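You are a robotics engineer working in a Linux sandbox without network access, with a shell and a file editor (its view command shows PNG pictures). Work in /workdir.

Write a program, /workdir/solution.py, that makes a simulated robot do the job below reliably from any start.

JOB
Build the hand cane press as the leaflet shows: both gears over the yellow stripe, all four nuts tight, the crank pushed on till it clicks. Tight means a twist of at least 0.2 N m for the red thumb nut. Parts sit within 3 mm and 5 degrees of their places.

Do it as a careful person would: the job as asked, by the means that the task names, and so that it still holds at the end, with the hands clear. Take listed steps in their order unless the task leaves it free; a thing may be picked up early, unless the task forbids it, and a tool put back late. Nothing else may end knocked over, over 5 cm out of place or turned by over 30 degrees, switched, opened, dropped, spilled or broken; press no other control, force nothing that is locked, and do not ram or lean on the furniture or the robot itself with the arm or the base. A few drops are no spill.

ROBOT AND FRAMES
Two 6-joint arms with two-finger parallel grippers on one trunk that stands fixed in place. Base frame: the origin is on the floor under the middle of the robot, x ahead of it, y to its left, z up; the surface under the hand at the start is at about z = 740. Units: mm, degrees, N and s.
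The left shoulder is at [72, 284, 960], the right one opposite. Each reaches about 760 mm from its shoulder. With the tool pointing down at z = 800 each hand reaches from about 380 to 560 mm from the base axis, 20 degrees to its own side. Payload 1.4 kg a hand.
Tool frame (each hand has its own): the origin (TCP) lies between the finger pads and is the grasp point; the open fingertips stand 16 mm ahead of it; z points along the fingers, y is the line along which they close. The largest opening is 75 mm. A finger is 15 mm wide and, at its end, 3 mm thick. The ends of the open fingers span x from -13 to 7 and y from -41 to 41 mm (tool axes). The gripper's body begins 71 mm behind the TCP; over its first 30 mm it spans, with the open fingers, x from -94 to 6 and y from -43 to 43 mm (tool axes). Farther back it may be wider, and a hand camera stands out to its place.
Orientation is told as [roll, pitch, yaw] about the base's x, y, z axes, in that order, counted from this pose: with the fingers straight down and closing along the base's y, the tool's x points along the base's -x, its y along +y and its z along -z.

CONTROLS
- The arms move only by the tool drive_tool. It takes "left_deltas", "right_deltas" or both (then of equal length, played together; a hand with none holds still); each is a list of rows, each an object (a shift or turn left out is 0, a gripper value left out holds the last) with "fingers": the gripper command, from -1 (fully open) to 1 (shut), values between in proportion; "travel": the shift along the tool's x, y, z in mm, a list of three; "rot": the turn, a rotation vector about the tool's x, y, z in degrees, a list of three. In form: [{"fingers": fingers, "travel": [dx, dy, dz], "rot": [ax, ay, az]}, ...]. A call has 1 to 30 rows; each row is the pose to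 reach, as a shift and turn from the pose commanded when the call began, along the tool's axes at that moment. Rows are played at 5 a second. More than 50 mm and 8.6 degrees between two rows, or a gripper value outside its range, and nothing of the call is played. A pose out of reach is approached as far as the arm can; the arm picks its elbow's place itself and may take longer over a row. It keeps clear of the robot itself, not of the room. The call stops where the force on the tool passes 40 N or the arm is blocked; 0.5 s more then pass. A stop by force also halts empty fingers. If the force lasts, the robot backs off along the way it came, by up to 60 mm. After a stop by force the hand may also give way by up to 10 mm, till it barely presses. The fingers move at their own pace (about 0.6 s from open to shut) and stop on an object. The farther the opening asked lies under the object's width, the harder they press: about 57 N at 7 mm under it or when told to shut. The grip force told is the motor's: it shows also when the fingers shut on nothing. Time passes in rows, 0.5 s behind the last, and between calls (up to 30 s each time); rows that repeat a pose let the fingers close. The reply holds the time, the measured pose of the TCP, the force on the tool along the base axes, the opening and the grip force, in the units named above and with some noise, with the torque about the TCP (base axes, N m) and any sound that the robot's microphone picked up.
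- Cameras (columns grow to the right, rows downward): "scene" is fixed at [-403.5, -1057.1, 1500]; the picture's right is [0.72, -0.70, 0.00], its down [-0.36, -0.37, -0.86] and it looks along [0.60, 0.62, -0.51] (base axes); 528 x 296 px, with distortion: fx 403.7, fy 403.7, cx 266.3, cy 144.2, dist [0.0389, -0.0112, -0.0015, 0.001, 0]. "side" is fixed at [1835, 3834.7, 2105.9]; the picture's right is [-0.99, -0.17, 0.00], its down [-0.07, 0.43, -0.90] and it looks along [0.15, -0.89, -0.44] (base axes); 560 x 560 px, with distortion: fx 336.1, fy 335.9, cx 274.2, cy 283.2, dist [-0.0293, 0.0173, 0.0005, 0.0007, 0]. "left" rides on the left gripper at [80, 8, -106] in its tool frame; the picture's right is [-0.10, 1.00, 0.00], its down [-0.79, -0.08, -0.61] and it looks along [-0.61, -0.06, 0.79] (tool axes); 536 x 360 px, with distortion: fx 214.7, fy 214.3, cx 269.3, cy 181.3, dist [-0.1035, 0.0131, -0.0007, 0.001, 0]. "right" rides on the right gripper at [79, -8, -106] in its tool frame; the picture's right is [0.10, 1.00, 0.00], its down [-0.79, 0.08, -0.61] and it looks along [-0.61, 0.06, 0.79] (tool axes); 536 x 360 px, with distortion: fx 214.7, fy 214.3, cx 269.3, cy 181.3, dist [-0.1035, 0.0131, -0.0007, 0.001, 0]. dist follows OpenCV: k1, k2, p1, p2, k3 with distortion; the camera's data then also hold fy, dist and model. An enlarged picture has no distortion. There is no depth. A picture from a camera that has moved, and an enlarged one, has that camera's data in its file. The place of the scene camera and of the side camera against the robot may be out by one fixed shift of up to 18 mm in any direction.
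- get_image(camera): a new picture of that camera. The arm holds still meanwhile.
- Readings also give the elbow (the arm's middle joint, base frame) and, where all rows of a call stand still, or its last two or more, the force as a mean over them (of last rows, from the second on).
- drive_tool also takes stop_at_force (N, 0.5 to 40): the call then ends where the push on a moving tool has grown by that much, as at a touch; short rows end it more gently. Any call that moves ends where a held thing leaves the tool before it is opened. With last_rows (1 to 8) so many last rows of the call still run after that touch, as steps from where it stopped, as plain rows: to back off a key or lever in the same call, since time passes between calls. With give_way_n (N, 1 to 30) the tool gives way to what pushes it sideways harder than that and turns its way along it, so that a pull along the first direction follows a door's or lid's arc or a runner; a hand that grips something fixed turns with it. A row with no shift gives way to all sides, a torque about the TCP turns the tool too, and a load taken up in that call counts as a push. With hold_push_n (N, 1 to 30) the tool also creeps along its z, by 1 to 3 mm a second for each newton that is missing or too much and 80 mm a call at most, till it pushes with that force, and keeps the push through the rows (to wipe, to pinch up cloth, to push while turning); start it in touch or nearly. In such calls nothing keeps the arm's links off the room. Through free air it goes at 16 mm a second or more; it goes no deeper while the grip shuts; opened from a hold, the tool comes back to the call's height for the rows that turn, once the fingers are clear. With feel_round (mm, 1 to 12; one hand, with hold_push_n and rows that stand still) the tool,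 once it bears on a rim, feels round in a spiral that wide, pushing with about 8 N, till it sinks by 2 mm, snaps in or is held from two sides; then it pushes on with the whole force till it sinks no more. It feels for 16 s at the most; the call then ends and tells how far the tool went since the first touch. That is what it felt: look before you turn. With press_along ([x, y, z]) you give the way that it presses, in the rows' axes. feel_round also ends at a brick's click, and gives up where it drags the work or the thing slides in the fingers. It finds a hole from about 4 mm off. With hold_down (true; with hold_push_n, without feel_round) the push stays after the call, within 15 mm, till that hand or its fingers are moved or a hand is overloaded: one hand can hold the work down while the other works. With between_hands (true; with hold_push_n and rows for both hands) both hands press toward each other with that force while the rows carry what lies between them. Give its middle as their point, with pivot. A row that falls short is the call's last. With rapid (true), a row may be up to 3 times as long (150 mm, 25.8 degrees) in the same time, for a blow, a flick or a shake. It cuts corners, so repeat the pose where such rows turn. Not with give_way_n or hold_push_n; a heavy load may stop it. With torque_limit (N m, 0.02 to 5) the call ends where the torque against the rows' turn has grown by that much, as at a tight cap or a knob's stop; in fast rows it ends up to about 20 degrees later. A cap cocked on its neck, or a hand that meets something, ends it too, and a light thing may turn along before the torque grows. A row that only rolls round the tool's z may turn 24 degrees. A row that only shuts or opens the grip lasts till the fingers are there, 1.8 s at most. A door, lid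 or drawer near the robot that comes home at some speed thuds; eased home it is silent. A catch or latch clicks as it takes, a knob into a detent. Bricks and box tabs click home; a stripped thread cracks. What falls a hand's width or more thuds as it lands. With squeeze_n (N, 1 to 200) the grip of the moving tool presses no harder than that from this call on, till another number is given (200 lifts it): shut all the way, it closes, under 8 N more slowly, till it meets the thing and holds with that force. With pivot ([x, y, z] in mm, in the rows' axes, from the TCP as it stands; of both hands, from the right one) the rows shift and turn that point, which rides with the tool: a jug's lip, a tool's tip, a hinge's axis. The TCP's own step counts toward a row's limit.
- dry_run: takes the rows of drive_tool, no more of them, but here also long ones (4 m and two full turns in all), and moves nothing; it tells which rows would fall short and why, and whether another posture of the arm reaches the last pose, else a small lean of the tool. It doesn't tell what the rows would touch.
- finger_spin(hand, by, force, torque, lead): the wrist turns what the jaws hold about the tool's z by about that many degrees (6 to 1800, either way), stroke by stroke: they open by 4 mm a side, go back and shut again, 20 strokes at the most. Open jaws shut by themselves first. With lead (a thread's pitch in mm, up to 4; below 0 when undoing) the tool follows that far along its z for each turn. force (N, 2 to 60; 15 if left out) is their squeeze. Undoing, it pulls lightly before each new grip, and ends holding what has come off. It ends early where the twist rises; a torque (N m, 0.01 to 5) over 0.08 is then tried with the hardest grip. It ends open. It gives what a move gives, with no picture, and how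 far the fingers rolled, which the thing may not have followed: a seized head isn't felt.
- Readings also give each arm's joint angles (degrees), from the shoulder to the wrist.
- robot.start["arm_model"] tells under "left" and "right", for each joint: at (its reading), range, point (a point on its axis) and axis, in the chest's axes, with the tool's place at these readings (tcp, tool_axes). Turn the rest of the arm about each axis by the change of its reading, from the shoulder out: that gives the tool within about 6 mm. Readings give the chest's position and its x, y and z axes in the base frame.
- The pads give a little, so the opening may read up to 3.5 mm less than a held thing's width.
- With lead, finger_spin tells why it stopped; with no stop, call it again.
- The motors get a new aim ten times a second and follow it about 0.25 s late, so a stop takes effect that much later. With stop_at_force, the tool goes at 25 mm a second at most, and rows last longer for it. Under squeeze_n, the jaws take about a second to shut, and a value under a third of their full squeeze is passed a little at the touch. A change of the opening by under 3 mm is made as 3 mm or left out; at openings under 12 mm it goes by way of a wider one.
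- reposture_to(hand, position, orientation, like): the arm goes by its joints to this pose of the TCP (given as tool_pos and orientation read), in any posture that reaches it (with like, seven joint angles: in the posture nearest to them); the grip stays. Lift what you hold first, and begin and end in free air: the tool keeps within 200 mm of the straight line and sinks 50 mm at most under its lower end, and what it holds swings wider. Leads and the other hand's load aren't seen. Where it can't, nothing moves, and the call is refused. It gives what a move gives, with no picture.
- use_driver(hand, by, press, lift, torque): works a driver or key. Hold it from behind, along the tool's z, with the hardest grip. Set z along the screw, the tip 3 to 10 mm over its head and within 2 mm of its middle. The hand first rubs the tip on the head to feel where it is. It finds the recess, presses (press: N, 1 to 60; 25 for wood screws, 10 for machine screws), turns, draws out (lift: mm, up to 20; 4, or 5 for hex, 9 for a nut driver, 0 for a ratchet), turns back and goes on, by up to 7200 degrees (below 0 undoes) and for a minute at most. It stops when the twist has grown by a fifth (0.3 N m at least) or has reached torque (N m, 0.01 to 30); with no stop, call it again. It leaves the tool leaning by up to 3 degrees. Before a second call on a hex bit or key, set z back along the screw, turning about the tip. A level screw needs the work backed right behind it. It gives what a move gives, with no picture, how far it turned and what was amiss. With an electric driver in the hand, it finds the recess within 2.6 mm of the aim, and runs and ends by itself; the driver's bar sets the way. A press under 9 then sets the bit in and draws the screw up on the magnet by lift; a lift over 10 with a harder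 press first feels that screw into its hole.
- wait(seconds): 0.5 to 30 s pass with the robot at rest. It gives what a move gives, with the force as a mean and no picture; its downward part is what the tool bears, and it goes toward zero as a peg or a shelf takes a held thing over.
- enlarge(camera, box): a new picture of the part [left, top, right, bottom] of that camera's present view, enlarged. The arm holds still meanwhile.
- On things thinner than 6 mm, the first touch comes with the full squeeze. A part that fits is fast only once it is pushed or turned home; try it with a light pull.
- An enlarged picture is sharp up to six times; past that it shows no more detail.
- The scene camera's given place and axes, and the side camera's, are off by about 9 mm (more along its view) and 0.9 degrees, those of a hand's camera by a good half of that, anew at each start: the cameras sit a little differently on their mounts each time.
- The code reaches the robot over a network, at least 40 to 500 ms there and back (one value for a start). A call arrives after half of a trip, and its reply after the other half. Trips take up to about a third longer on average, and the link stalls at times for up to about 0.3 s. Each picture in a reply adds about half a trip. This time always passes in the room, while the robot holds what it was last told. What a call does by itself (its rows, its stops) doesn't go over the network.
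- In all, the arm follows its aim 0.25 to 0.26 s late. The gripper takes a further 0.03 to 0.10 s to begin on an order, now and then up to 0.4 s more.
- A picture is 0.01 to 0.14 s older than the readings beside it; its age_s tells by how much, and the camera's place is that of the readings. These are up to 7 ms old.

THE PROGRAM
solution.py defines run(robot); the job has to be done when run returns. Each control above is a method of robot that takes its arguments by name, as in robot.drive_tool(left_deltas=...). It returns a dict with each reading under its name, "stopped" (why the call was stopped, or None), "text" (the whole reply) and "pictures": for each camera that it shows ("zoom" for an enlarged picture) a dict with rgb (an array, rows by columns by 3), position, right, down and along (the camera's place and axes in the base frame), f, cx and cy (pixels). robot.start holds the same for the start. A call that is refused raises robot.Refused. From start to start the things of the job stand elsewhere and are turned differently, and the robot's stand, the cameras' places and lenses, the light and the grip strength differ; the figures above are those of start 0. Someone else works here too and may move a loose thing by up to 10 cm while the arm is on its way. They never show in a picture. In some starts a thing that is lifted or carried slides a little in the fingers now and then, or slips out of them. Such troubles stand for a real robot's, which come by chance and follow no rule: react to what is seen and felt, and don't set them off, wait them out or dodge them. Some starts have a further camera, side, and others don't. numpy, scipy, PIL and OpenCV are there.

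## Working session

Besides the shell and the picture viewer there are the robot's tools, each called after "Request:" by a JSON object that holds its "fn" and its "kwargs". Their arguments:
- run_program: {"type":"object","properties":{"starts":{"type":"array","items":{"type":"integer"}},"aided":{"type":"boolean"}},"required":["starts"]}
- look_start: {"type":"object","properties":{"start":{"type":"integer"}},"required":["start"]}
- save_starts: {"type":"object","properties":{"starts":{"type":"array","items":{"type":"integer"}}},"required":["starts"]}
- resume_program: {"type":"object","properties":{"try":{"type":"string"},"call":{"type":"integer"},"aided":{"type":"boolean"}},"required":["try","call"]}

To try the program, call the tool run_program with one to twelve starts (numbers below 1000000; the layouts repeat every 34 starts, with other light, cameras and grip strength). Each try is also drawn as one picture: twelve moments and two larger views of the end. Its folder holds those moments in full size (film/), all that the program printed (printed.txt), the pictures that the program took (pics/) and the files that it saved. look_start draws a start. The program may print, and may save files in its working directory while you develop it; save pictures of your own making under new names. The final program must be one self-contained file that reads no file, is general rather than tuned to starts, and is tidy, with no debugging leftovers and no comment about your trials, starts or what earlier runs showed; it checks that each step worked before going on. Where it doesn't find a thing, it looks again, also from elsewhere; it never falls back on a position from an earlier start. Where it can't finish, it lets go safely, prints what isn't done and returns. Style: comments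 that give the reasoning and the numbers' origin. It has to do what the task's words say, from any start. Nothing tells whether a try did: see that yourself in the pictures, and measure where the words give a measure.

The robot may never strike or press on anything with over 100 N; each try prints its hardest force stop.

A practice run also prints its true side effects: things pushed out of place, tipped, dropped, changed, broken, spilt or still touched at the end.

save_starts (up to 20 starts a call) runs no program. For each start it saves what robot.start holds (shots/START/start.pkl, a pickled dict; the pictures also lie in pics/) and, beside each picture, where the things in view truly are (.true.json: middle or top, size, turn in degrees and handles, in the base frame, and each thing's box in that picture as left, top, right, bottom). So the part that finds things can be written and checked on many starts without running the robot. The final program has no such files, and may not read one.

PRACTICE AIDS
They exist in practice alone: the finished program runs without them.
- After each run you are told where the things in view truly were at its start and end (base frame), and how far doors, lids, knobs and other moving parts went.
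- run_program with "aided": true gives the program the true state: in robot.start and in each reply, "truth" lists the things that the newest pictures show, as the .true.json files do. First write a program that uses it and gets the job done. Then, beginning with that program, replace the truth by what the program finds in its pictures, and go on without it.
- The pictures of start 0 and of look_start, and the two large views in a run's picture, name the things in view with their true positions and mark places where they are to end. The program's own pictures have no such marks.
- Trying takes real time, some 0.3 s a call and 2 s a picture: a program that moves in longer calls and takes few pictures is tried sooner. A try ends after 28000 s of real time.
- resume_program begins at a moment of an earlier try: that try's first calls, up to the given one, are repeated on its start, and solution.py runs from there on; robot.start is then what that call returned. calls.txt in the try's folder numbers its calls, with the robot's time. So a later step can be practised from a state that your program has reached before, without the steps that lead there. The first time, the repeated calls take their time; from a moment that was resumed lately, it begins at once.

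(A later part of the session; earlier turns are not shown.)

Request:
{"fn": "run_program", "kwargs": {"starts": [99,100,101,109,83,84,85,86,87,88]}}

```text
start 99: the program ran to its end; ended at 1995 s after 1250 calls; force stops 0; side effects: none; picture: runs/035_start99/film.png
truly, at the start (base frame, mm): short-shafted roller middle [583.0, 271.0, 780.0], turned -113.0 degrees; hand press frame middle [625.0, -17.0, 831.0], turned -90.0 degrees; long-shafted roller middle [673.0, 284.0, 780.0], turned -116.0 degrees; juice pan middle [490.0, 302.0, 761.0], turned -74.0 degrees; pulp strainer middle [528.0, 173.0, 758.0], turned -74.0 degrees; feed plate middle [435.0, 219.0, 760.0], turned -74.0 degrees; brass bearing block middle [506.0, -180.0, 762.0], turned -90.0 degrees; white spacer block middle [543.0, -197.0, 775.0], turned 19.0 degrees; black top block middle [417.0, -153.0, 761.0], turned -110.0 degrees; clamp bridge middle [664.0, -180.0, 755.0], turned -90.0 degrees; brass bearing block middle [526.0, -303.0, 762.0], turned 129.0 degrees; white spacer block middle [581.0, -255.0, 775.0], turned -90.0 degrees; black top block middle [431.0, -255.0, 761.0], turned -90.0 degrees; clamp bridge middle [640.0, -279.0, 755.0], turned 108.0 degrees; red thumb nut middle [431.0, -317.0, 756.0], turned -90.0 degrees; red thumb nut middle [489.0, -317.0, 756.0], turned -90.0 degrees
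truly, at the end (base frame, mm): short-shafted roller middle [451.0, -9.0, 812.0], turned 179.0 degrees; hand press frame middle [450.0, -18.0, 831.0], turned -91.0 degrees; long-shafted roller middle [450.0, -20.0, 866.0], turned 179.0 degrees; juice pan middle [450.0, -18.0, 768.0], turned 90.0 degrees; pulp strainer middle [450.0, -17.0, 769.0], turned -90.0 degrees; feed plate middle [391.0, -16.0, 840.0], turned -91.0 degrees; brass bearing block middle [452.0, 47.0, 799.0], turned -91.0 degrees; white spacer block middle [451.0, 47.0, 840.0], turned -91.0 degrees; black top block middle [451.0, 47.0, 880.0], turned -91.0 degrees; clamp bridge middle [450.0, 45.0, 901.0], turned -91.0 degrees; brass bearing block middle [450.0, -82.0, 799.0], turned 89.0 degrees; white spacer block middle [449.0, -82.0, 840.0], turned -91.0 degrees; black top block middle [449.0, -82.0, 880.0], turned -91.0 degrees; clamp bridge middle [448.0, -82.0, 901.0], turned 89.0 degrees; red thumb nut middle [421.0, 47.0, 916.0], turned 108.0 degrees; red thumb nut middle [479.0, -82.0, 916.0], turned -127.0 degrees

start 100: the program ran to its end; ended at 2186 s after 1362 calls; force stops 0; side effects: none; picture: runs/035_start100/film.png
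truly, at the start (base frame, mm): short-shafted roller middle [599.0, 307.0, 780.0], turned -121.0 degrees; hand press frame middle [613.0, 40.0, 831.0], turned -90.0 degrees; long-shafted roller middle [690.0, 313.0, 780.0], turned -124.0 degrees; juice pan middle [466.0, 423.0, 759.0], turned -102.0 degrees; pulp strainer middle [536.0, 214.0, 758.0], turned -78.0 degrees; feed plate middle [447.0, 267.0, 760.0], turned -78.0 degrees; brass bearing block middle [435.0, -159.0, 762.0], turned -109.0 degrees; white spacer block middle [581.0, -130.0, 775.0], turned -90.0 degrees; black top block middle [407.0, -100.0, 761.0], turned 35.0 degrees; clamp bridge middle [664.0, -130.0, 755.0], turned -90.0 degrees; brass bearing block middle [536.0, -299.0, 762.0], turned -70.0 degrees; white spacer block middle [549.0, -243.0, 775.0], turned 115.0 degrees; black top block middle [483.0, -98.0, 761.0], turned -106.0 degrees; clamp bridge middle [664.0, -205.0, 755.0], turned -90.0 degrees; red thumb nut middle [404.0, -337.0, 756.0], turned -25.0 degrees; red thumb nut middle [462.0, -252.0, 756.0], turned -50.0 degrees
truly, at the end (base frame, mm): short-shafted roller middle [453.0, 49.0, 812.0], turned -178.0 degrees; hand press frame middle [454.0, 41.0, 831.0], turned -89.0 degrees; long-shafted roller middle [453.0, 39.0, 866.0], turned -179.0 degrees; juice pan middle [453.0, 41.0, 768.0], turned 92.0 degrees; pulp strainer middle [453.0, 41.0, 769.0], turned -88.0 degrees; feed plate middle [394.0, 40.0, 840.0], turned -88.0 degrees; brass bearing block middle [455.0, -23.0, 799.0], turned -88.0 degrees; white spacer block middle [455.0, -23.0, 840.0], turned -89.0 degrees; black top block middle [455.0, -23.0, 880.0], turned -89.0 degrees; clamp bridge middle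 [451.0, 105.0, 901.0], turned -89.0 degrees; brass bearing block middle [452.0, 106.0, 799.0], turned -89.0 degrees; white spacer block middle [452.0, 106.0, 840.0], turned 91.0 degrees; black top block middle [452.0, 106.0, 880.0], turned 91.0 degrees; clamp bridge middle [454.0, -24.0, 901.0], turned -88.0 degrees; red thumb nut middle [425.0, -24.0, 916.0], turned -98.0 degrees; red thumb nut middle [422.0, 104.0, 916.0], turned -18.0 degrees

start 101: the program ran to its end; ended at 2693 s after 1467 calls; force stops 0; side effects: none; picture: runs/035_start101/film.png
truly, at the start (base frame, mm): short-shafted roller middle [549.0, 357.0, 780.0], turned -124.0 degrees; hand press frame middle [559.0, 86.0, 831.0], turned -88.0 degrees; long-shafted roller middle [640.0, 364.0, 780.0], turned -127.0 degrees; juice pan middle [378.0, 481.0, 757.0], turned -155.0 degrees; pulp strainer middle [486.0, 264.0, 758.0], turned -78.0 degrees; feed plate middle [397.0, 317.0, 760.0], turned -78.0 degrees; brass bearing block middle [423.0, -53.0, 762.0], turned -78.0 degrees; white spacer block middle [496.0, -87.0, 775.0], turned 43.0 degrees; black top block middle [381.0, -80.0, 761.0], turned -90.0 degrees; clamp bridge middle [614.0, -80.0, 755.0], turned -90.0 degrees; brass bearing block middle [576.0, -286.0, 762.0], turned 106.0 degrees; white spacer block middle [470.0, -169.0, 775.0], turned 164.0 degrees; black top block middle [362.0, -167.0, 761.0], turned 51.0 degrees; clamp bridge middle [560.0, -177.0, 755.0], turned -62.0 degrees; red thumb nut middle [381.0, -217.0, 756.0], turned -90.0 degrees; red thumb nut middle [439.0, -217.0, 756.0], turned -90.0 degrees
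truly, at the end (base frame, mm): short-shafted roller middle [438.0, 91.0, 812.0], turned -176.0 degrees; hand press frame middle [439.0, 82.0, 831.0], turned -87.0 degrees; long-shafted roller middle [439.0, 80.0, 866.0], turned -176.0 degrees; juice pan middle [439.0, 82.0, 768.0], turned 93.0 degrees; pulp strainer middle [437.0, 82.0, 769.0], turned -87.0 degrees; feed plate middle [380.0, 79.0, 840.0], turned -86.0 degrees; brass bearing block middle [443.0, 18.0, 799.0], turned -86.0 degrees; white spacer block middle [443.0, 18.0, 840.0], turned 94.0 degrees; black top block middle [435.0, 147.0, 880.0], turned -87.0 degrees; clamp bridge middle [436.0, 146.0, 901.0], turned -87.0 degrees; brass bearing block middle [435.0, 147.0, 799.0], turned 94.0 degrees; white spacer block middle [435.0, 147.0, 840.0], turned 94.0 degrees; black top block middle [443.0, 19.0, 880.0], turned 94.0 degrees; clamp bridge middle [442.0, 18.0, 901.0], turned -87.0 degrees; red thumb nut middle [465.0, 148.0, 916.0], turned -39.0 degrees; red thumb nut middle [405.0, 145.0, 916.0], turned -178.0 degrees

start 109: the program ran to its end; ended at 2031 s after 1183 calls; force stops 0; side effects: none; picture: runs/035_start109/film.png
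truly, at the start (base frame, mm): short-shafted roller middle [553.0, 318.0, 780.0], turned -49.0 degrees; hand press frame middle [551.0, 29.0, 831.0], turned -89.0 degrees; long-shafted roller middle [643.0, 305.0, 780.0], turned -40.0 degrees; juice pan middle [431.0, 426.0, 761.0], turned 139.0 degrees; pulp strainer middle [472.0, 241.0, 758.0], turned -90.0 degrees; feed plate middle [335.0, 289.0, 752.0], turned 92.0 degrees; brass bearing block middle [456.0, -130.0, 762.0], turned -90.0 degrees; white spacer block middle [531.0, -130.0, 775.0], turned -90.0 degrees; black top block middle [366.0, -107.0, 761.0], turned 10.0 degrees; clamp bridge middle [614.0, -130.0, 755.0], turned -90.0 degrees; brass bearing block middle [456.0, -205.0, 762.0], turned -90.0 degrees; white spacer block middle [502.0, -180.0, 775.0], turned -30.0 degrees; black top block middle [379.0, -200.0, 761.0], turned 108.0 degrees; clamp bridge middle [614.0, -205.0, 755.0], turned -90.0 degrees; red thumb nut middle [381.0, -267.0, 756.0], turned -90.0 degrees; red thumb nut middle [411.0, -257.0, 756.0], turned -57.0 degrees
truly, at the end (base frame, mm): short-shafted roller middle [445.0, 35.0, 812.0], turned -178.0 degrees; hand press frame middle [445.0, 27.0, 831.0], turned -88.0 degrees; long-shafted roller middle [446.0, 24.0, 866.0], turned -178.0 degrees; juice pan middle [444.0, 27.0, 768.0], turned 92.0 degrees; pulp strainer middle [444.0, 29.0, 769.0], turned -88.0 degrees; feed plate middle [386.0, 26.0, 840.0], turned -88.0 degrees; brass bearing block middle [447.0, -38.0, 799.0], turned -88.0 degrees; white spacer block middle [447.0, -38.0, 840.0], turned -88.0 degrees; black top block middle [444.0, 91.0, 880.0], turned 92.0 degrees; clamp bridge middle [446.0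, -38.0, 901.0], turned -89.0 degrees; brass bearing block middle [443.0, 91.0, 799.0], turned -88.0 degrees; white spacer block middle [444.0, 91.0, 840.0], turned -88.0 degrees; black top block middle [447.0, -38.0, 880.0], turned 92.0 degrees; clamp bridge middle [443.0, 90.0, 901.0], turned -88.0 degrees; red thumb nut middle [473.0, 91.0, 916.0], turned 101.0 degrees; red thumb nut middle [413.0, 90.0, 916.0], turned 48.0 degrees

start 83: the program ran to its end; ended at 352 s after 264 calls; force stops 0; side effects: none; picture: runs/035_start83/film.png
truly, at the start (base frame, mm): short-shafted roller middle [648.0, 279.0, 780.0], turned -127.0 degrees; hand press frame middle [663.0, -10.0, 831.0], turned -90.0 degrees; long-shafted roller middle [739.0, 277.0, 780.0], turned -129.0 degrees; juice pan middle [551.0, 321.0, 761.0], turned 95.0 degrees; pulp strainer middle [577.0, 192.0, 758.0], turned -83.0 degrees; feed plate middle [455.0, 278.0, 759.0], turned 61.0 degrees; brass bearing block middle [521.0, -198.0, 762.0], turned 128.0 degrees; white spacer block middle [631.0, -180.0, 775.0], turned -90.0 degrees; black top block middle [504.0, -136.0, 758.0], turned -161.0 degrees; clamp bridge middle [714.0, -178.0, 755.0], turned -145.0 degrees; brass bearing block middle [556.0, -255.0, 762.0], turned -90.0 degrees; white spacer block middle [577.0, -300.0, 775.0], turned -104.0 degrees; black top block middle [481.0, -255.0, 761.0], turned -90.0 degrees; clamp bridge middle [714.0, -255.0, 755.0], turned -90.0 degrees; red thumb nut middle [454.0, -305.0, 756.0], turned -179.0 degrees; red thumb nut middle [539.0, -317.0, 756.0], turned -90.0 degrees
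truly, at the end (base frame, mm): short-shafted roller middle [648.0, 279.0, 780.0], turned -139.0 degrees; hand press frame middle [486.0, -11.0, 831.0], turned -91.0 degrees; long-shafted roller middle [739.0, 277.0, 780.0], turned -142.0 degrees; juice pan middle [675.0, 51.0, 753.0], turned 162.0 degrees; pulp strainer middle [577.0, 192.0, 758.0], turned -83.0 degrees; feed plate middle [455.0, 278.0, 759.0], turned 61.0 degrees; brass bearing block middle [521.0, -198.0, 762.0], turned 128.0 degrees; white spacer block middle [631.0, -180.0, 775.0], turned -90.0 degrees; black top block middle [499.0, 171.0, 761.0], turned 180.0 degrees; clamp bridge middle [714.0, -178.0, 755.0], turned -145.0 degrees; brass bearing block middle [556.0, -255.0, 762.0], turned -90.0 degrees; white spacer block middle [577.0, -300.0, 775.0], turned -104.0 degrees; black top block middle [481.0, -255.0, 761.0], turned -90.0 degrees; clamp bridge middle [714.0, -255.0, 755.0], turned -90.0 degrees; red thumb nut middle [454.0, -305.0, 756.0], turned -179.0 degrees; red thumb nut middle [539.0, -317.0, 756.0], turned -90.0 degrees
Stopped, as no pan could be taken up. Not done: pan, strainer, brass block, brass block, short roller, white block, white block, long roller, black block, black block, bridge, bridge, nut, nut, nut, nut, feed plate, crank.

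start 84: the program ran to its end; ended at 2090 s after 1218 calls; force stops 0; side effects: none; picture: runs/035_start84/film.png
truly, at the start (base frame, mm): short-shafted roller middle [549.0, 357.0, 780.0], turned -118.0 degrees; hand press frame middle [563.0, 90.0, 831.0], turned -90.0 degrees; long-shafted roller middle [640.0, 363.0, 780.0], turned -121.0 degrees; juice pan middle [458.0, 395.0, 761.0], turned -78.0 degrees; pulp strainer middle [486.0, 264.0, 758.0], turned -78.0 degrees; feed plate middle [397.0, 317.0, 760.0], turned -78.0 degrees; brass bearing block middle [422.0, -66.0, 762.0], turned -165.0 degrees; white spacer block middle [531.0, -80.0, 775.0], turned -90.0 degrees; black top block middle [381.0, -80.0, 761.0], turned -90.0 degrees; clamp bridge middle [614.0, -80.0, 755.0], turned -90.0 degrees; brass bearing block middle [456.0, -155.0, 762.0], turned -90.0 degrees; white spacer block middle [531.0, -155.0, 775.0], turned -90.0 degrees; black top block middle [381.0, -155.0, 761.0], turned -90.0 degrees; clamp bridge middle [614.0, -155.0, 755.0], turned -90.0 degrees; red thumb nut middle [381.0, -217.0, 756.0], turned -90.0 degrees; red thumb nut middle [474.0, -41.0, 756.0], turned 83.0 degrees
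truly, at the end (base frame, mm): short-shafted roller middle [434.0, 100.0, 812.0], turned -178.0 degrees; hand press frame middle [435.0, 92.0, 831.0], turned -88.0 degrees; long-shafted roller middle [435.0, 90.0, 866.0], turned -178.0 degrees; juice pan middle [436.0, 93.0, 768.0], turned 92.0 degrees; pulp strainer middle [434.0, 93.0, 769.0], turned -88.0 degrees; feed plate middle [375.0, 91.0, 840.0], turned -87.0 degrees; brass bearing block middle [432.0, 156.0, 799.0], turned -88.0 degrees; white spacer block middle [432.0, 157.0, 840.0], turned -88.0 degrees; black top block middle [437.0, 28.0, 880.0], turned -88.0 degrees; clamp bridge middle [432.0, 156.0, 901.0], turned -88.0 degrees; brass bearing block middle [437.0, 28.0, 799.0], turned -88.0 degrees; white spacer block middle [437.0, 29.0, 840.0], turned -88.0 degrees; black top block middle [432.0, 157.0, 880.0], turned -88.0 degrees; clamp bridge middle [437.0, 28.0, 901.0], turned -88.0 degrees; red thumb nut middle [467.0, 30.0, 916.0], turned -80.0 degrees; red thumb nut middle [402.0, 155.0, 916.0], turned 73.0 degrees

start 85: the program ran to its end; ended at 2745 s after 1467 calls; force stops 0; side effects: none; picture: runs/035_start85/film.png
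truly, at the start (base frame, mm): short-shafted roller middle [599.0, 257.0, 780.0], turned -124.0 degrees; hand press frame middle [613.0, -13.0, 831.0], turned -89.0 degrees; long-shafted roller middle [690.0, 263.0, 780.0], turned -126.0 degrees; juice pan middle [454.0, 378.0, 758.0], turned 70.0 degrees; pulp strainer middle [536.0, 164.0, 758.0], turned -78.0 degrees; feed plate middle [400.0, 222.0, 757.0], turned -69.0 degrees; brass bearing block middle [478.0, -133.0, 760.0], turned -174.0 degrees; white spacer block middle [581.0, -180.0, 775.0], turned -90.0 degrees; black top block middle [431.0, -180.0, 761.0], turned -90.0 degrees; clamp bridge middle [664.0, -180.0, 755.0], turned -90.0 degrees; brass bearing block middle [517.0, -311.0, 762.0], turned -153.0 degrees; white spacer block middle [494.0, -206.0, 775.0], turned -60.0 degrees; black top block middle [410.0, -277.0, 761.0], turned -2.0 degrees; clamp bridge middle [664.0, -255.0, 755.0], turned -90.0 degrees; red thumb nut middle [407.0, -340.0, 756.0], turned -82.0 degrees; red thumb nut middle [489.0, -317.0, 756.0], turned -90.0 degrees
truly, at the end (base frame, mm): short-shafted roller middle [434.0, -8.0, 812.0], turned 0.0 degrees; hand press frame middle [435.0, -15.0, 831.0], turned -90.0 degrees; long-shafted roller middle [435.0, -18.0, 866.0], turned -180.0 degrees; juice pan middle [434.0, -16.0, 768.0], turned -89.0 degrees; pulp strainer middle [433.0, -15.0, 769.0], turned -89.0 degrees; feed plate middle [376.0, -16.0, 840.0], turned -89.0 degrees; brass bearing block middle [434.0, 49.0, 799.0], turned -90.0 degrees; white spacer block middle [434.0, 49.0, 840.0], turned -90.0 degrees; black top block middle [434.0, 49.0, 880.0], turned -90.0 degrees; clamp bridge middle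 [433.0, 48.0, 901.0], turned -90.0 degrees; brass bearing block middle [435.0, -80.0, 799.0], turned 90.0 degrees; white spacer block middle [435.0, -80.0, 840.0], turned -90.0 degrees; black top block middle [435.0, -80.0, 880.0], turned -90.0 degrees; clamp bridge middle [434.0, -80.0, 901.0], turned -90.0 degrees; red thumb nut middle [404.0, 49.0, 916.0], turned -53.0 degrees; red thumb nut middle [465.0, -79.0, 916.0], turned 163.0 degrees

start 86: the program ran to its end; ended at 1856 s after 1209 calls; force stops 0; side effects: none; picture: runs/035_start86/film.png
truly, at the start (base frame, mm): short-shafted roller middle [599.0, 307.0, 780.0], turned -113.0 degrees; hand press frame middle [613.0, 40.0, 831.0], turned -90.0 degrees; long-shafted roller middle [690.0, 313.0, 780.0], turned -115.0 degrees; juice pan middle [463.0, 393.0, 761.0], turned -44.0 degrees; pulp strainer middle [536.0, 214.0, 758.0], turned -78.0 degrees; feed plate middle [447.0, 267.0, 760.0], turned -78.0 degrees; brass bearing block middle [545.0, -109.0, 762.0], turned 122.0 degrees; white spacer block middle [466.0, -74.0, 771.0], turned -8.0 degrees; black top block middle [431.0, -130.0, 761.0], turned -90.0 degrees; brass bearing block middle [506.0, -205.0, 762.0], turned -90.0 degrees; white spacer block middle [565.0, -191.0, 775.0], turned 101.0 degrees; black top block middle [431.0, -205.0, 761.0], turned -90.0 degrees; clamp bridge middle [662.0, -209.0, 755.0], turned -1.0 degrees; red thumb nut middle [431.0, -267.0, 756.0], turned -90.0 degrees; red thumb nut middle [489.0, -267.0, 756.0], turned -90.0 degrees; red thumb nut middle [414.0, -335.0, 756.0], turned -71.0 degrees
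truly, at the end (base frame, mm): short-shafted roller middle [440.0, 49.0, 812.0], turned -179.0 degrees; hand press frame middle [441.0, 40.0, 831.0], turned -89.0 degrees; long-shafted roller middle [441.0, 38.0, 866.0], turned -179.0 degrees; juice pan middle [439.0, 40.0, 768.0], turned -89.0 degrees; pulp strainer middle [438.0, 41.0, 769.0], turned -89.0 degrees; feed plate middle [381.0, 39.0, 840.0], turned -89.0 degrees; brass bearing block middle [439.0, 105.0, 799.0], turned 91.0 degrees; white spacer block middle [441.0, -24.0, 840.0], turned -89.0 degrees; black top block middle [441.0, -24.0, 880.0], turned -89.0 degrees; clamp bridge middle [440.0, -24.0, 901.0], turned -90.0 degrees; brass bearing block middle [441.0, -24.0, 799.0], turned -89.0 degrees; white spacer block middle [440.0, 105.0, 840.0], turned 91.0 degrees; black top block middle [439.0, 105.0, 880.0], turned -89.0 degrees; clamp bridge middle [440.0, 104.0, 901.0], turned -90.0 degrees; red thumb nut middle [471.0, -23.0, 916.0], turned -70.0 degrees; red thumb nut middle [410.0, 104.0, 916.0], turned 124.0 degrees

start 87: the program ran to its end; ended at 2138 s after 1185 calls; force stops 0; side effects: none; picture: runs/035_start87/film.png
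truly, at the start (base frame, mm): short-shafted roller middle [599.0, 307.0, 780.0], turned -118.0 degrees; hand press frame middle [613.0, 40.0, 831.0], turned -90.0 degrees; long-shafted roller middle [690.0, 313.0, 780.0], turned -121.0 degrees; juice pan middle [508.0, 345.0, 761.0], turned -78.0 degrees; pulp strainer middle [536.0, 214.0, 758.0], turned -78.0 degrees; feed plate middle [447.0, 267.0, 760.0], turned -78.0 degrees; brass bearing block middle [507.0, -120.0, 762.0], turned -95.0 degrees; white spacer block middle [581.0, -130.0, 775.0], turned -90.0 degrees; black top block middle [431.0, -130.0, 761.0], turned -90.0 degrees; clamp bridge middle [664.0, -130.0, 755.0], turned -90.0 degrees; brass bearing block middle [557.0, -177.0, 762.0], turned 65.0 degrees; white spacer block middle [548.0, -237.0, 775.0], turned 22.0 degrees; black top block middle [431.0, -205.0, 761.0], turned -90.0 degrees; clamp bridge middle [664.0, -205.0, 755.0], turned -90.0 degrees; red thumb nut middle [416.0, -282.0, 756.0], turned -3.0 degrees; red thumb nut middle [489.0, -267.0, 756.0], turned -90.0 degrees
truly, at the end (base frame, mm): short-shafted roller middle [451.0, 50.0, 812.0], turned -179.0 degrees; hand press frame middle [451.0, 42.0, 831.0], turned -89.0 degrees; long-shafted roller middle [451.0, 39.0, 866.0], turned -179.0 degrees; juice pan middle [451.0, 42.0, 768.0], turned -88.0 degrees; pulp strainer middle [450.0, 42.0, 769.0], turned -88.0 degrees; feed plate middle [392.0, 41.0, 840.0], turned -89.0 degrees; brass bearing block middle [453.0, -23.0, 799.0], turned -89.0 degrees; white spacer block middle [450.0, 106.0, 840.0], turned -89.0 degrees; black top block middle [453.0, -23.0, 880.0], turned -89.0 degrees; clamp bridge middle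 [450.0, 105.0, 901.0], turned -89.0 degrees; brass bearing block middle [449.0, 106.0, 799.0], turned 91.0 degrees; white spacer block middle [453.0, -23.0, 840.0], turned 91.0 degrees; black top block middle [450.0, 106.0, 880.0], turned -89.0 degrees; clamp bridge middle [452.0, -23.0, 901.0], turned -89.0 degrees; red thumb nut middle [483.0, -21.0, 916.0], turned -68.0 degrees; red thumb nut middle [420.0, 105.0, 916.0], turned 153.0 degrees

start 88: the program ran to its end; ended at 736 s after 485 calls; force stops 0; side effects: none; picture: runs/035_start88/film.png
truly, at the start (base frame, mm): short-shafted roller middle [549.0, 407.0, 780.0], turned -123.0 degrees; hand press frame middle [554.0, 137.0, 831.0], turned -89.0 degrees; long-shafted roller middle [640.0, 413.0, 780.0], turned -125.0 degrees; juice pan middle [458.0, 445.0, 761.0], turned -78.0 degrees; pulp strainer middle [486.0, 314.0, 758.0], turned -78.0 degrees; feed plate middle [337.0, 429.0, 757.0], turned 94.0 degrees; brass bearing block middle [415.0, 23.0, 759.0], turned 171.0 degrees; white spacer block middle [469.0, -43.0, 775.0], turned 65.0 degrees; black top block middle [391.0, -36.0, 761.0], turned 173.0 degrees; clamp bridge middle [614.0, -30.0, 755.0], turned -90.0 degrees; brass bearing block middle [454.0, -97.0, 762.0], turned 169.0 degrees; white spacer block middle [505.0, -147.0, 775.0], turned -10.0 degrees; black top block middle [376.0, -93.0, 761.0], turned 179.0 degrees; clamp bridge middle [614.0, -105.0, 755.0], turned -90.0 degrees; red thumb nut middle [368.0, -148.0, 756.0], turned -162.0 degrees; red thumb nut middle [365.0, 19.0, 751.0], turned 143.0 degrees
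truly, at the end (base frame, mm): short-shafted roller middle [437.0, 144.0, 813.0], turned -176.0 degrees; hand press frame middle [439.0, 136.0, 831.0], turned -86.0 degrees; long-shafted roller middle [640.0, 413.0, 780.0], turned 6.0 degrees; juice pan middle [438.0, 136.0, 768.0], turned 94.0 degrees; pulp strainer middle [438.0, 136.0, 769.0], turned -86.0 degrees; feed plate middle [331.0, 429.0, 752.0], turned 98.0 degrees; brass bearing block middle [433.0, 201.0, 799.0], turned -86.0 degrees; white spacer block middle [443.0, 72.0, 840.0], turned 94.0 degrees; black top block middle [391.0, -36.0, 761.0], turned 173.0 degrees; clamp bridge middle [614.0, -30.0, 755.0], turned -90.0 degrees; brass bearing block middle [443.0, 72.0, 799.0], turned 94.0 degrees; white spacer block middle [434.0, 201.0, 840.0], turned 95.0 degrees; black top block middle [376.0, -93.0, 761.0], turned 179.0 degrees; clamp bridge middle [614.0, -105.0, 755.0], turned -90.0 degrees; red thumb nut middle [368.0, -148.0, 756.0], turned -162.0 degrees; red thumb nut middle [370.0, 313.0, 750.0], turned -134.0 degrees
Stopped, as no long roller could be taken up. Not done: long roller, black block, black block, bridge, bridge, nut, nut, nut, nut, feed plate, crank.
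```

```bash
cd /workdir && cat src/92_handle.py && cat tools/pat.py tools/pm.py
```

```text
# ----------------------------------------------------------------------------
# Taking parts up and putting them down
# ----------------------------------------------------------------------------
class Handler(Bench):
    def relocate(self, picture, part, thorough):
        """Corrects a loose part's pose by a picture; False if it isn't there."""
        kind, screens = part.kind, self.world.screens(part)
        if not picture.shows(part.middle[None])[0] and not thorough:
            return False
        # From another posture the arm's errors shift things by up to 15 mm.
        T = guesses(picture, kind.shape, kind.colour, part.pose[None], 15 / kind.shape.radius, 1, 0.06)[0]
        ray = T[:3, 3] - picture.eye
        T[:3, 3] -= ray * self.world.hovering(kind, T) / ray[2]
        stiffness = springs((10, 10, 3), 6 if kind.leans else (0.6, 0.6, 6))
        starts = [T, part.pose] + [T @ shift(x=x) for x in (-6, 6) if kind in ROLLERS]
        score, share, T = best_fit(picture, kind, starts if thorough else [T], stiffness, 4, screens)
        if thorough and score < GOOD_FIT:      # along the line of sight a fit sticks most easily
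            starts = [T] + [shift(*mm * unit(ray[:2])) @ T for mm in (-12, -6, 6, 12)]
            score, share, T = best_fit(picture, kind, starts, stiffness, 4, screens)
        if thorough and score < GOOD_FIT and kind not in ROLLERS:
            other = recognise(picture, kind, picture.project(part.middle)[0], screens)[1]
            rival = (0,) if other is None else best_fit(picture, kind, [other], springs(3, 3), 2, screens)
            if rival[0] > score + 0.03 and rival[1] > 0.3:
                score, share, T = rival
        if score < FAIR_FIT + 0.06 * (not thorough) or share < 0.3:
            # Behind its neighbours it can't be checked; the fingers will tell.
            return thorough and outline_likeness(picture, kind, part.pose, screens)[1] < 0.4
        if kind is NUT:
            T = right_way_round(picture, T, screens)
        part.rise = self.world.hovering(kind, T)
        part.pose = shift(z=-part.rise) @ T
        return True

    def inspect(self, hand, part):
        """A close look at a part and its neighbours. If the part has gone, it is struck off."""
        world = self.world
        near = [p for p in world.parts if p is not part and not p.fitted and p.kind not in ROLLERS
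                and norm(p.middle - part.middle) < 45 + p.kind.shape.radius + min(part.kind.shape.radius, 30)]
        if near:
            picture = hand.look(np.vstack([apply(p.pose, p.kind.shape.probes) for p in near]), 15)
            for other in near:
                self.relocate(picture, other, False)
        if self.relocate(hand.look(apply(part.pose, part.kind.shape.probes), 24), part, True):
            return True
        world.parts.remove(part)
        self.search(part.middle)
        return False

    def search(self, point):
        """Looks for missing parts round a point, first with the hand that is nearer."""
        side = 1 if point[1] > 0 else -1
        for hand, turned in ((self.hands[side], 0), (self.hands[side], 30 * side), (self.hands[-side], 0)):
            picture = self.overview(hand, point, turned, margin=170)
            if picture is not None and self.note_parts([picture]):
                return True
        return False

    def take(self, part, side, onward):
        """Picks a part up. onward: what each grip, on each twin, will cost later. Returns the grip and twin."""
        hand, kind, world = self.hands[side], part.kind, self.world
        later = onward.min(1) + kind.grip_costs
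        for looks in range(4):
            costs, tools, spans = world.pick_costs(side, part, later)
            costs += later[:, None]
            if looks:
                costs += (3 - np.einsum('ijkl,kl->ij', tools[..., :3, :3], hand.tool[:3, :3])) * 4      # rather stay as it is
            if costs.min() == np.inf:
                return None
            i, j = np.unravel_index(costs.argmin(), costs.shape)
            tool, step = tools[i, j], gap(hand.tool, lifted(tools[i, j], HOVER))
            openings = np.minimum(spans[i, j] + 2 * PLAY + np.arange(0, 45, 2), WIDEST)
            if looks and norm(step[:3]) < 25 and norm(step[3:]) < 20 or looks == 3:
                break
            # The wider the fingers stand, the more the camera sees.
            clear = world.clearance(side, np.tile(lifted(tool, HOVER), (len(openings), 1, 1)), openings, world.solids())
            there = self.travel(hand, joints(side, lifted(tool, HOVER)), openings[(clear + openings / 100).argmax()])
            if not there or not self.inspect(hand, part):
                return world.missed.append((side, tool))
        # The fingers go down halfway between the part and its neighbours.
        clear = world.clearance(side, np.tile(tool, (8, 1, 1)), openings[:8], world.solids(part))
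        opening = openings[np.minimum(clear + 1.5, (openings[:8] - spans[i, j]) / 2).argmax()]
        tool, seen = shift(z=part.rise) @ tool, shift(z=part.rise) @ part.pose
        hand.glide(lifted(tool, HOVER), opening=opening)
        down = hand.glide(tool, 10) and hand.settle(tool, 2.5, 3) < (7 if kind in ROLLERS else 4.5)
        if down:
            hand.grip(0)
        if not down or not -5 < hand.opening - kind.widths[i] < 4.5:
            hand.grip(opening)
            hand.glide(lifted(hand.tool, HOVER), 10)
            return world.missed.append((side, tool))
        j = onward[i].argmin()
        hand.part, hand.width, hand.weight, hand.slipped_at = part, hand.opening, kind.weight, part.middle
        hand.held = inv(hand.tool) @ seen @ kind.twins[costs[i].argmin()] @ inv(kind.twins[j])
        hand.held = hand.squared(hand.held, inv(kind.grips[i, j]))
        above = shift(z=HOVER) @ hand.tool
        if not hand.glide(above, 12):      # at full reach, a roller's weight may make the arm lag so far that it stops
            hand.glide(above, 6)
        self.check_hold(hand, mm=3)
        return i, j

    def check_hold(self, hand, press=None, mm=1.0):
        """Looks how the part lies in the fingers, expecting it within so many mm. False if it doesn't show there."""
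        kind, held = hand.part.kind, hand.held
        picture = hand.look(apply(hand.tool @ held, kind.shape.probes), 8)
        tool, screens = hand.tool, self.world.screens(hand.part, press)

        def fitted(T, mm, degrees):
            # The pads fix it across them; along them it may slide and swing.
            stiffness = springs((mm, 0.7, mm), degrees if kind is NUT else (1.5, degrees, 1.5), tool[:3, :3])
            score, share, T = best_fit(picture, kind, [T], stiffness, 2 + mm, screens)
            if kind in BLOCKS:      # seen from its side, a block fits about as well when swung by 10 degrees
                score -= 0.012 * min(norm(gap(tool @ held, T)[3:]), 10)
            return score * (share > 0.2 and hand.touches(kind.shape, inv(tool) @ T)), T

        fits = [fitted(tool @ held, mm, degrees) for degrees in (2 * mm, 0.5)[:1 + (kind in BLOCKS)]]
        score, found = max(fits, key=lambda entry: entry[0])
        if score < GOOD_FIT and outline_likeness(picture, kind, tool @ held, screens)[1] > 0.3:
            swings = np.arange(-5, 6) * (4 if kind.shape.radius > 45 else 8)
            swung = np.array([tool @ shift(z=z) @ turn('y', a) @ held for a in swings for z in (0, 6, 12)])
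            starts = guesses(picture, kind.shape, kind.colour, swung, 8 / kind.shape.radius, 3, 0.05)
            starts = [tool @ shift(y=-(inv(tool) @ T @ inv(held))[1, 3]) @ inv(tool) @ T for T in starts]
            for rival, other in [fitted(T, 3, 6) for T in starts + [tool @ shift(x=x) @ held for x in (-5, 0, 5)]]:
                if rival - 0.05 > score:
                    score, found = rival - 0.05, other
        if score < 0.45:
            return False
        if kind is NUT:      # how its ribs stand is of no account
            found[:3, :3] = least_turn(tool[:3, :3] @ held[:3, 2], found[:3, 2]) @ tool[:3, :3] @ held[:3, :3]
            if score > FAIR_FIT:
                found = right_way_round(picture, found, screens)
        hand.held = inv(tool) @ found
        if hand.held[:3, 2] @ held[:3, 2] < 0:
            raise Mishap(f'the {kind.name} is held upside down')
        return True

    def let_go(self, hand, play=PLAY):
        opening = min(hand.width + 2 + 2 * play, WIDEST)
        hand.relax()
        hand.grip(opening)
        if hand.opening < opening - 2:      # the fingers' backs are wedged; they ease off by a detour, as a step is 3 mm at least
            for eased in (hand.opening - 3.5, hand.opening + 0.5):
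                hand.grip(eased)
        hand.part = None

    def put_down(self, hand, T):
        """Sets the held part on the table at pose T."""
        part = hand.part
        if not self.travel(hand, joints(hand.side, shift(z=HOVER) @ T @ inv(hand.held))):
            raise Mishap('the arm was stopped on its way')
        self.check_hold(hand)
        tool = T @ inv(hand.held)
        hand.glide(shift(z=3) @ tool, 10)
        hand.weight = 0.0
        hand.glide(shift(z=-3) @ tool)      # a little too low, so that it surely rests
        part.pose = shift(z=-self.world.hovering(part.kind, hand.tool @ hand.held)) @ hand.tool @ hand.held
        self.let_go(hand)
        hand.glide(lifted(tool, HOVER), 12)

    def empty_hands(self):
        """After a mishap: puts down what a hand still holds, and looks for what it has lost."""
        world = self.world
        for side, hand in self.hands.items():
            if not hand.back_out() and hand.part:      # the part is stuck in the press
                hand.relax()
                hand.part.pose = hand.tool @ hand.held
                self.let_go(hand, 3)
                hand.glide(hand.tool @ shift(z=-50), 10)
            part = hand.part
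            if part and (self.check_hold(hand) or hand.opening > 4):
                poses, costs = world.resting_places(part.kind, world.solids(part))
                poses, costs = np.vstack([[part.pose], *poses]), np.r_[0, costs.ravel()]      # or back where it lay
                if part.kind in ROLLERS:      # anywhere but in its cradles it might roll off the table
                    poses, costs = poses[:1], costs[:1]
                poses = (poses[:, None] @ part.kind.twins).reshape(-1, 4, 4)
                tools = poses @ inv(hand.held)
                costs = np.repeat(costs, len(part.kind.twins)) + world.reach_costs(side, tools, TABLE_Z - 20)
                best = np.argsort(costs)[:300]
                costs = costs[best] - world.clearance(side, tools[best], hand.opening + 2 * PLAY, world.solids(part))
                if costs.min() == np.inf:
                    raise Unfinished(f'there is nowhere to put the {part.kind.name} down')
                self.put_down(hand, poses[best[costs.argmin()]])
            elif part:
                hand.part, hand.weight = None, 0.0
                world.parts.remove(part)
                self.search(np.r_[hand.slipped_at[:2], TABLE_Z + BOARD])

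    def move(self, part, ends, keep_out=(), worth=np.inf):
        """Carries a part to a spot from which it is better taken; False if there is no way to that costs less than worth."""
        starts = {side: self.world.pick_costs(side, part)[0] for side in self.hands}
        stop = self.world.stopover(part, starts, ends, keep_out)
        if stop is None or stop[0] > worth:
            return False
        _, side, T, there = stop
        if self.take(part, side, there):
            self.put_down(self.hands[side], T)
        return True

    def unblock(self, part, ends):
        """Moves away a neighbour that keeps the hands from a part. ends gives a kind's grip costs for fitting."""
        world = self.world
        near = [p for p in world.parts if p is not part and not p.fitted and p.kind not in ROLLERS
                and norm(p.middle - part.middle) < p.kind.shape.radius + part.kind.shape.radius + 50]
        near.sort(key=lambda p: min(world.pick_costs(side, part, without=p)[0].min() for side in self.hands))
        room_for_it = (Shape([box((-60, 60), (-60, 60), (-30, 30))], pitch=40), pose(part.middle))
        return any(self.move(p, ends(p.kind), [room_for_it]) for p in near)

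    # -- drawing the frame near --------------------------------------------------
    def draw_near(self, ends, within=15):
        """Slides the frame along the lane between the boards, to where both hands can reach into it."""
        world, bench = self.world, self.stands[0]
        ways = np.arange(0, 261, 5)
        middles = apply(bench, ways[:, None] * -Y_AXIS)
        way = ways[(middles[:, 0] > 427) & (world.ground.within(world.ground.table, middles) > 70)].max(initial=0)
        goal, lane = bench @ shift(y=-way), Shape([box((-108, 108), (-88 - way, 0), (0, 50))], pitch=40)
        if norm(gap(world.press, goal)[:3]) < within:
            return
        for _ in range(10):
            blocking = [p for p in world.parts if not p.fitted
                        and lane.distance(apply(inv(bench) @ p.pose, p.kind.shape.corners)).min() < 0]
            if not any(self.move(p, ends(p.kind, goal), [(lane, bench), (FRAME, goal)]) for p in blocking):
                break
        for splay in (12, 18, 15):
            self.drag(goal, splay)
            self.review_frame()
            if norm(gap(world.press, goal)[:3]) < within:
                break

    def review_frame(self):
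        """Finds out where the frame stands after it has moved."""
        self.stands.append(self.world.press)
        if not any([self.view_frame(hand, *view) for hand in self.hands.values() for view in ((20, 50, 0), (60, 45, 0))]):
            raise Unfinished('the press frame was lost from sight')

    def drag(self, goal, splay):
        """Each hand pinches a pier, the low pillar at the front of a cheek, and they draw the frame to the goal.

        The hands point inward by splay degrees, or they would be too close to each other.
        """
        world, start, hands = self.world, self.world.press, list(self.hands.values())
        grips, stands = [], np.array([start, *line(start, goal, 30, 5)])
        for hand in hands:
            pier, across = (-hand.side * CHEEK_X, -60, 62), rot('z', -hand.side * splay) @ X_AXIS
            options = np.array([T for T, _, _ in pinches(pier, across, -UP, 15, range(20, 71, 5), [0])])
            tools = stands[:, None] @ options
            costs = strain(hand.slack(tools)).max(0) + tightness(world.clearance(hand.side, tools[0], 42, world.solids()))
            if costs.min() == np.inf:
                return
            grips.append(options[costs.argmin()])
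        arrived = []
        for hand, grip in zip(hands, grips):
            self.arch(hand, joints(hand.side, start @ grip @ shift(z=-60)), 50)
            picture = hand.look(apply(start, FRAME.probes))
            seen, score, _ = self.fit_frame(picture, start, 6, (16, 10, 6, 4))
            arrived.append(score > 0.45 and hand.glide(seen @ grip, 12, 42) and hand.settle(seen @ grip, 4, 2) < 6)
        if all(arrived):
            for hand in hands:
                hand.grip(0)
            self.pull(hands, goal)
        drive_both(hands, [[hand.q] * 3 for hand in hands], (44, 44))
        drive_both(hands, [hand.led(hand.straight(hand.tool, shift(z=30) @ hand.tool @ shift(z=-50), 15)) for hand in hands])

    def pull(self, hands, goal):
        aim = self.world.press
        grips = [inv(aim) @ hand.tool for hand in hands]
        pinched, leads = np.array([grip[:3, 3] for grip in grips]), np.zeros((2, 3))
        for _ in range(int(norm(gap(aim, goal)[:3]) / 12) + 10):
            # The arms give some 25 mm before the frame slides, so each aim leads by what its hand has lagged.
            # Across the lane they share one lead, so that they don't work against each other.
            lags = apply(inv(aim), [hand.tool[:3, 3] for hand in hands]) - pinched
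            lags[:, 0], lags[:, 2] = lags[:, 0].mean(), 0
            if np.allclose(aim, goal) and norm(lags).max() < 4 or norm(leads).max() > 55:
                break
            leads, aim = leads - 0.6 * lags, line(aim, goal, 12, 2)[0]
            aims = [[joints(hand.side, aim @ shift(*lead) @ grip)] for hand, grip, lead in zip(hands, grips, leads)]
            if not drive_both(hands, aims):
                break
        # The arms must stop pulling before the fingers open, or they would spring away.
        drive_both(hands, [[hand.q] * 2 for hand in hands])
        tools = np.array([hand.tool[:3, 3] for hand in hands])
        across, before = tools[1] - tools[0], pinched[1] - pinched[0]
        R = rot('z', np.degrees(np.arctan2(across[1], across[0]) - np.arctan2(before[1], before[0])))
        self.world.press = pose(np.r_[(tools.mean(0) - R @ pinched.mean(0))[:2], TABLE_Z], R)


import sys,glob,os
d='/workdir/runs/'+sys.argv[1]+'/'
have=sorted(int(os.path.basename(f).split('_')[0]) for f in glob.glob(d+'pics/*_zoom.png'))
calls=[l.split() for l in open(d+'calls.txt')]; k=0; s=''; lo,hi=int(sys.argv[2]),int(sys.argv[3]); last=''
for c in calls:
    ch={'enlarge':'E','drive_tool':'.','reposture_to':'r'}[c[3]]
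    if ch=='E':
        if last!='E' and k%4==0 and lo<=int(c[0])<=hi: s+=f'[{have[k]}]'
        k+=1
    if lo<=int(c[0])<=hi: s+=ch
    last=ch
import re
print(re.sub(r'\.{4,}',lambda m:f'({len(m.group())})',s))
# pm.py RUN_startN idx idx ... | a-b[:step]  -> view/a.png : montage of the program's own pictures (upright)
import sys,glob,cv2,numpy as np,os
d='/workdir/runs/'+sys.argv[1]+'/pics/'
have=sorted(int(os.path.basename(f).split('_')[0]) for f in glob.glob(d+'*_zoom.png'))
want=[]
for a in sys.argv[2:]:
    if '-' in a:
        r,_,s=a.partition(':'); lo,hi=map(int,r.split('-')); want+=[n for n in have if lo<=n<=hi][::int(s or 1)]
    else: want.append(int(a))
W,H=int(os.environ.get('W',256)),int(os.environ.get('H',190)); cols=1280//W
tiles=[]
for n in want:
    im=cv2.imread(d+f'{n:03d}_zoom.png')[::-1,::-1]; s=min(W/im.shape[1],H/im.shape[0]); im=cv2.resize(im,None,fx=s,fy=s,interpolation=cv2.INTER_AREA)
    t=np.zeros((H,W,3),np.uint8); t[:im.shape[0],:im.shape[1]]=im[:H,:W]; cv2.putText(t,str(n),(3,14),0,0.5,(0,255,255),2); tiles.append(t)
while len(tiles)%cols: tiles.append(np.zeros((H,W,3),np.uint8))
cv2.imwrite('/workdir/view/a.png',np.vstack([np.hstack(tiles[i:i+cols]) for i in range(0,len(tiles),cols)])); print(len(want),'of',len(have),have[-1])
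```

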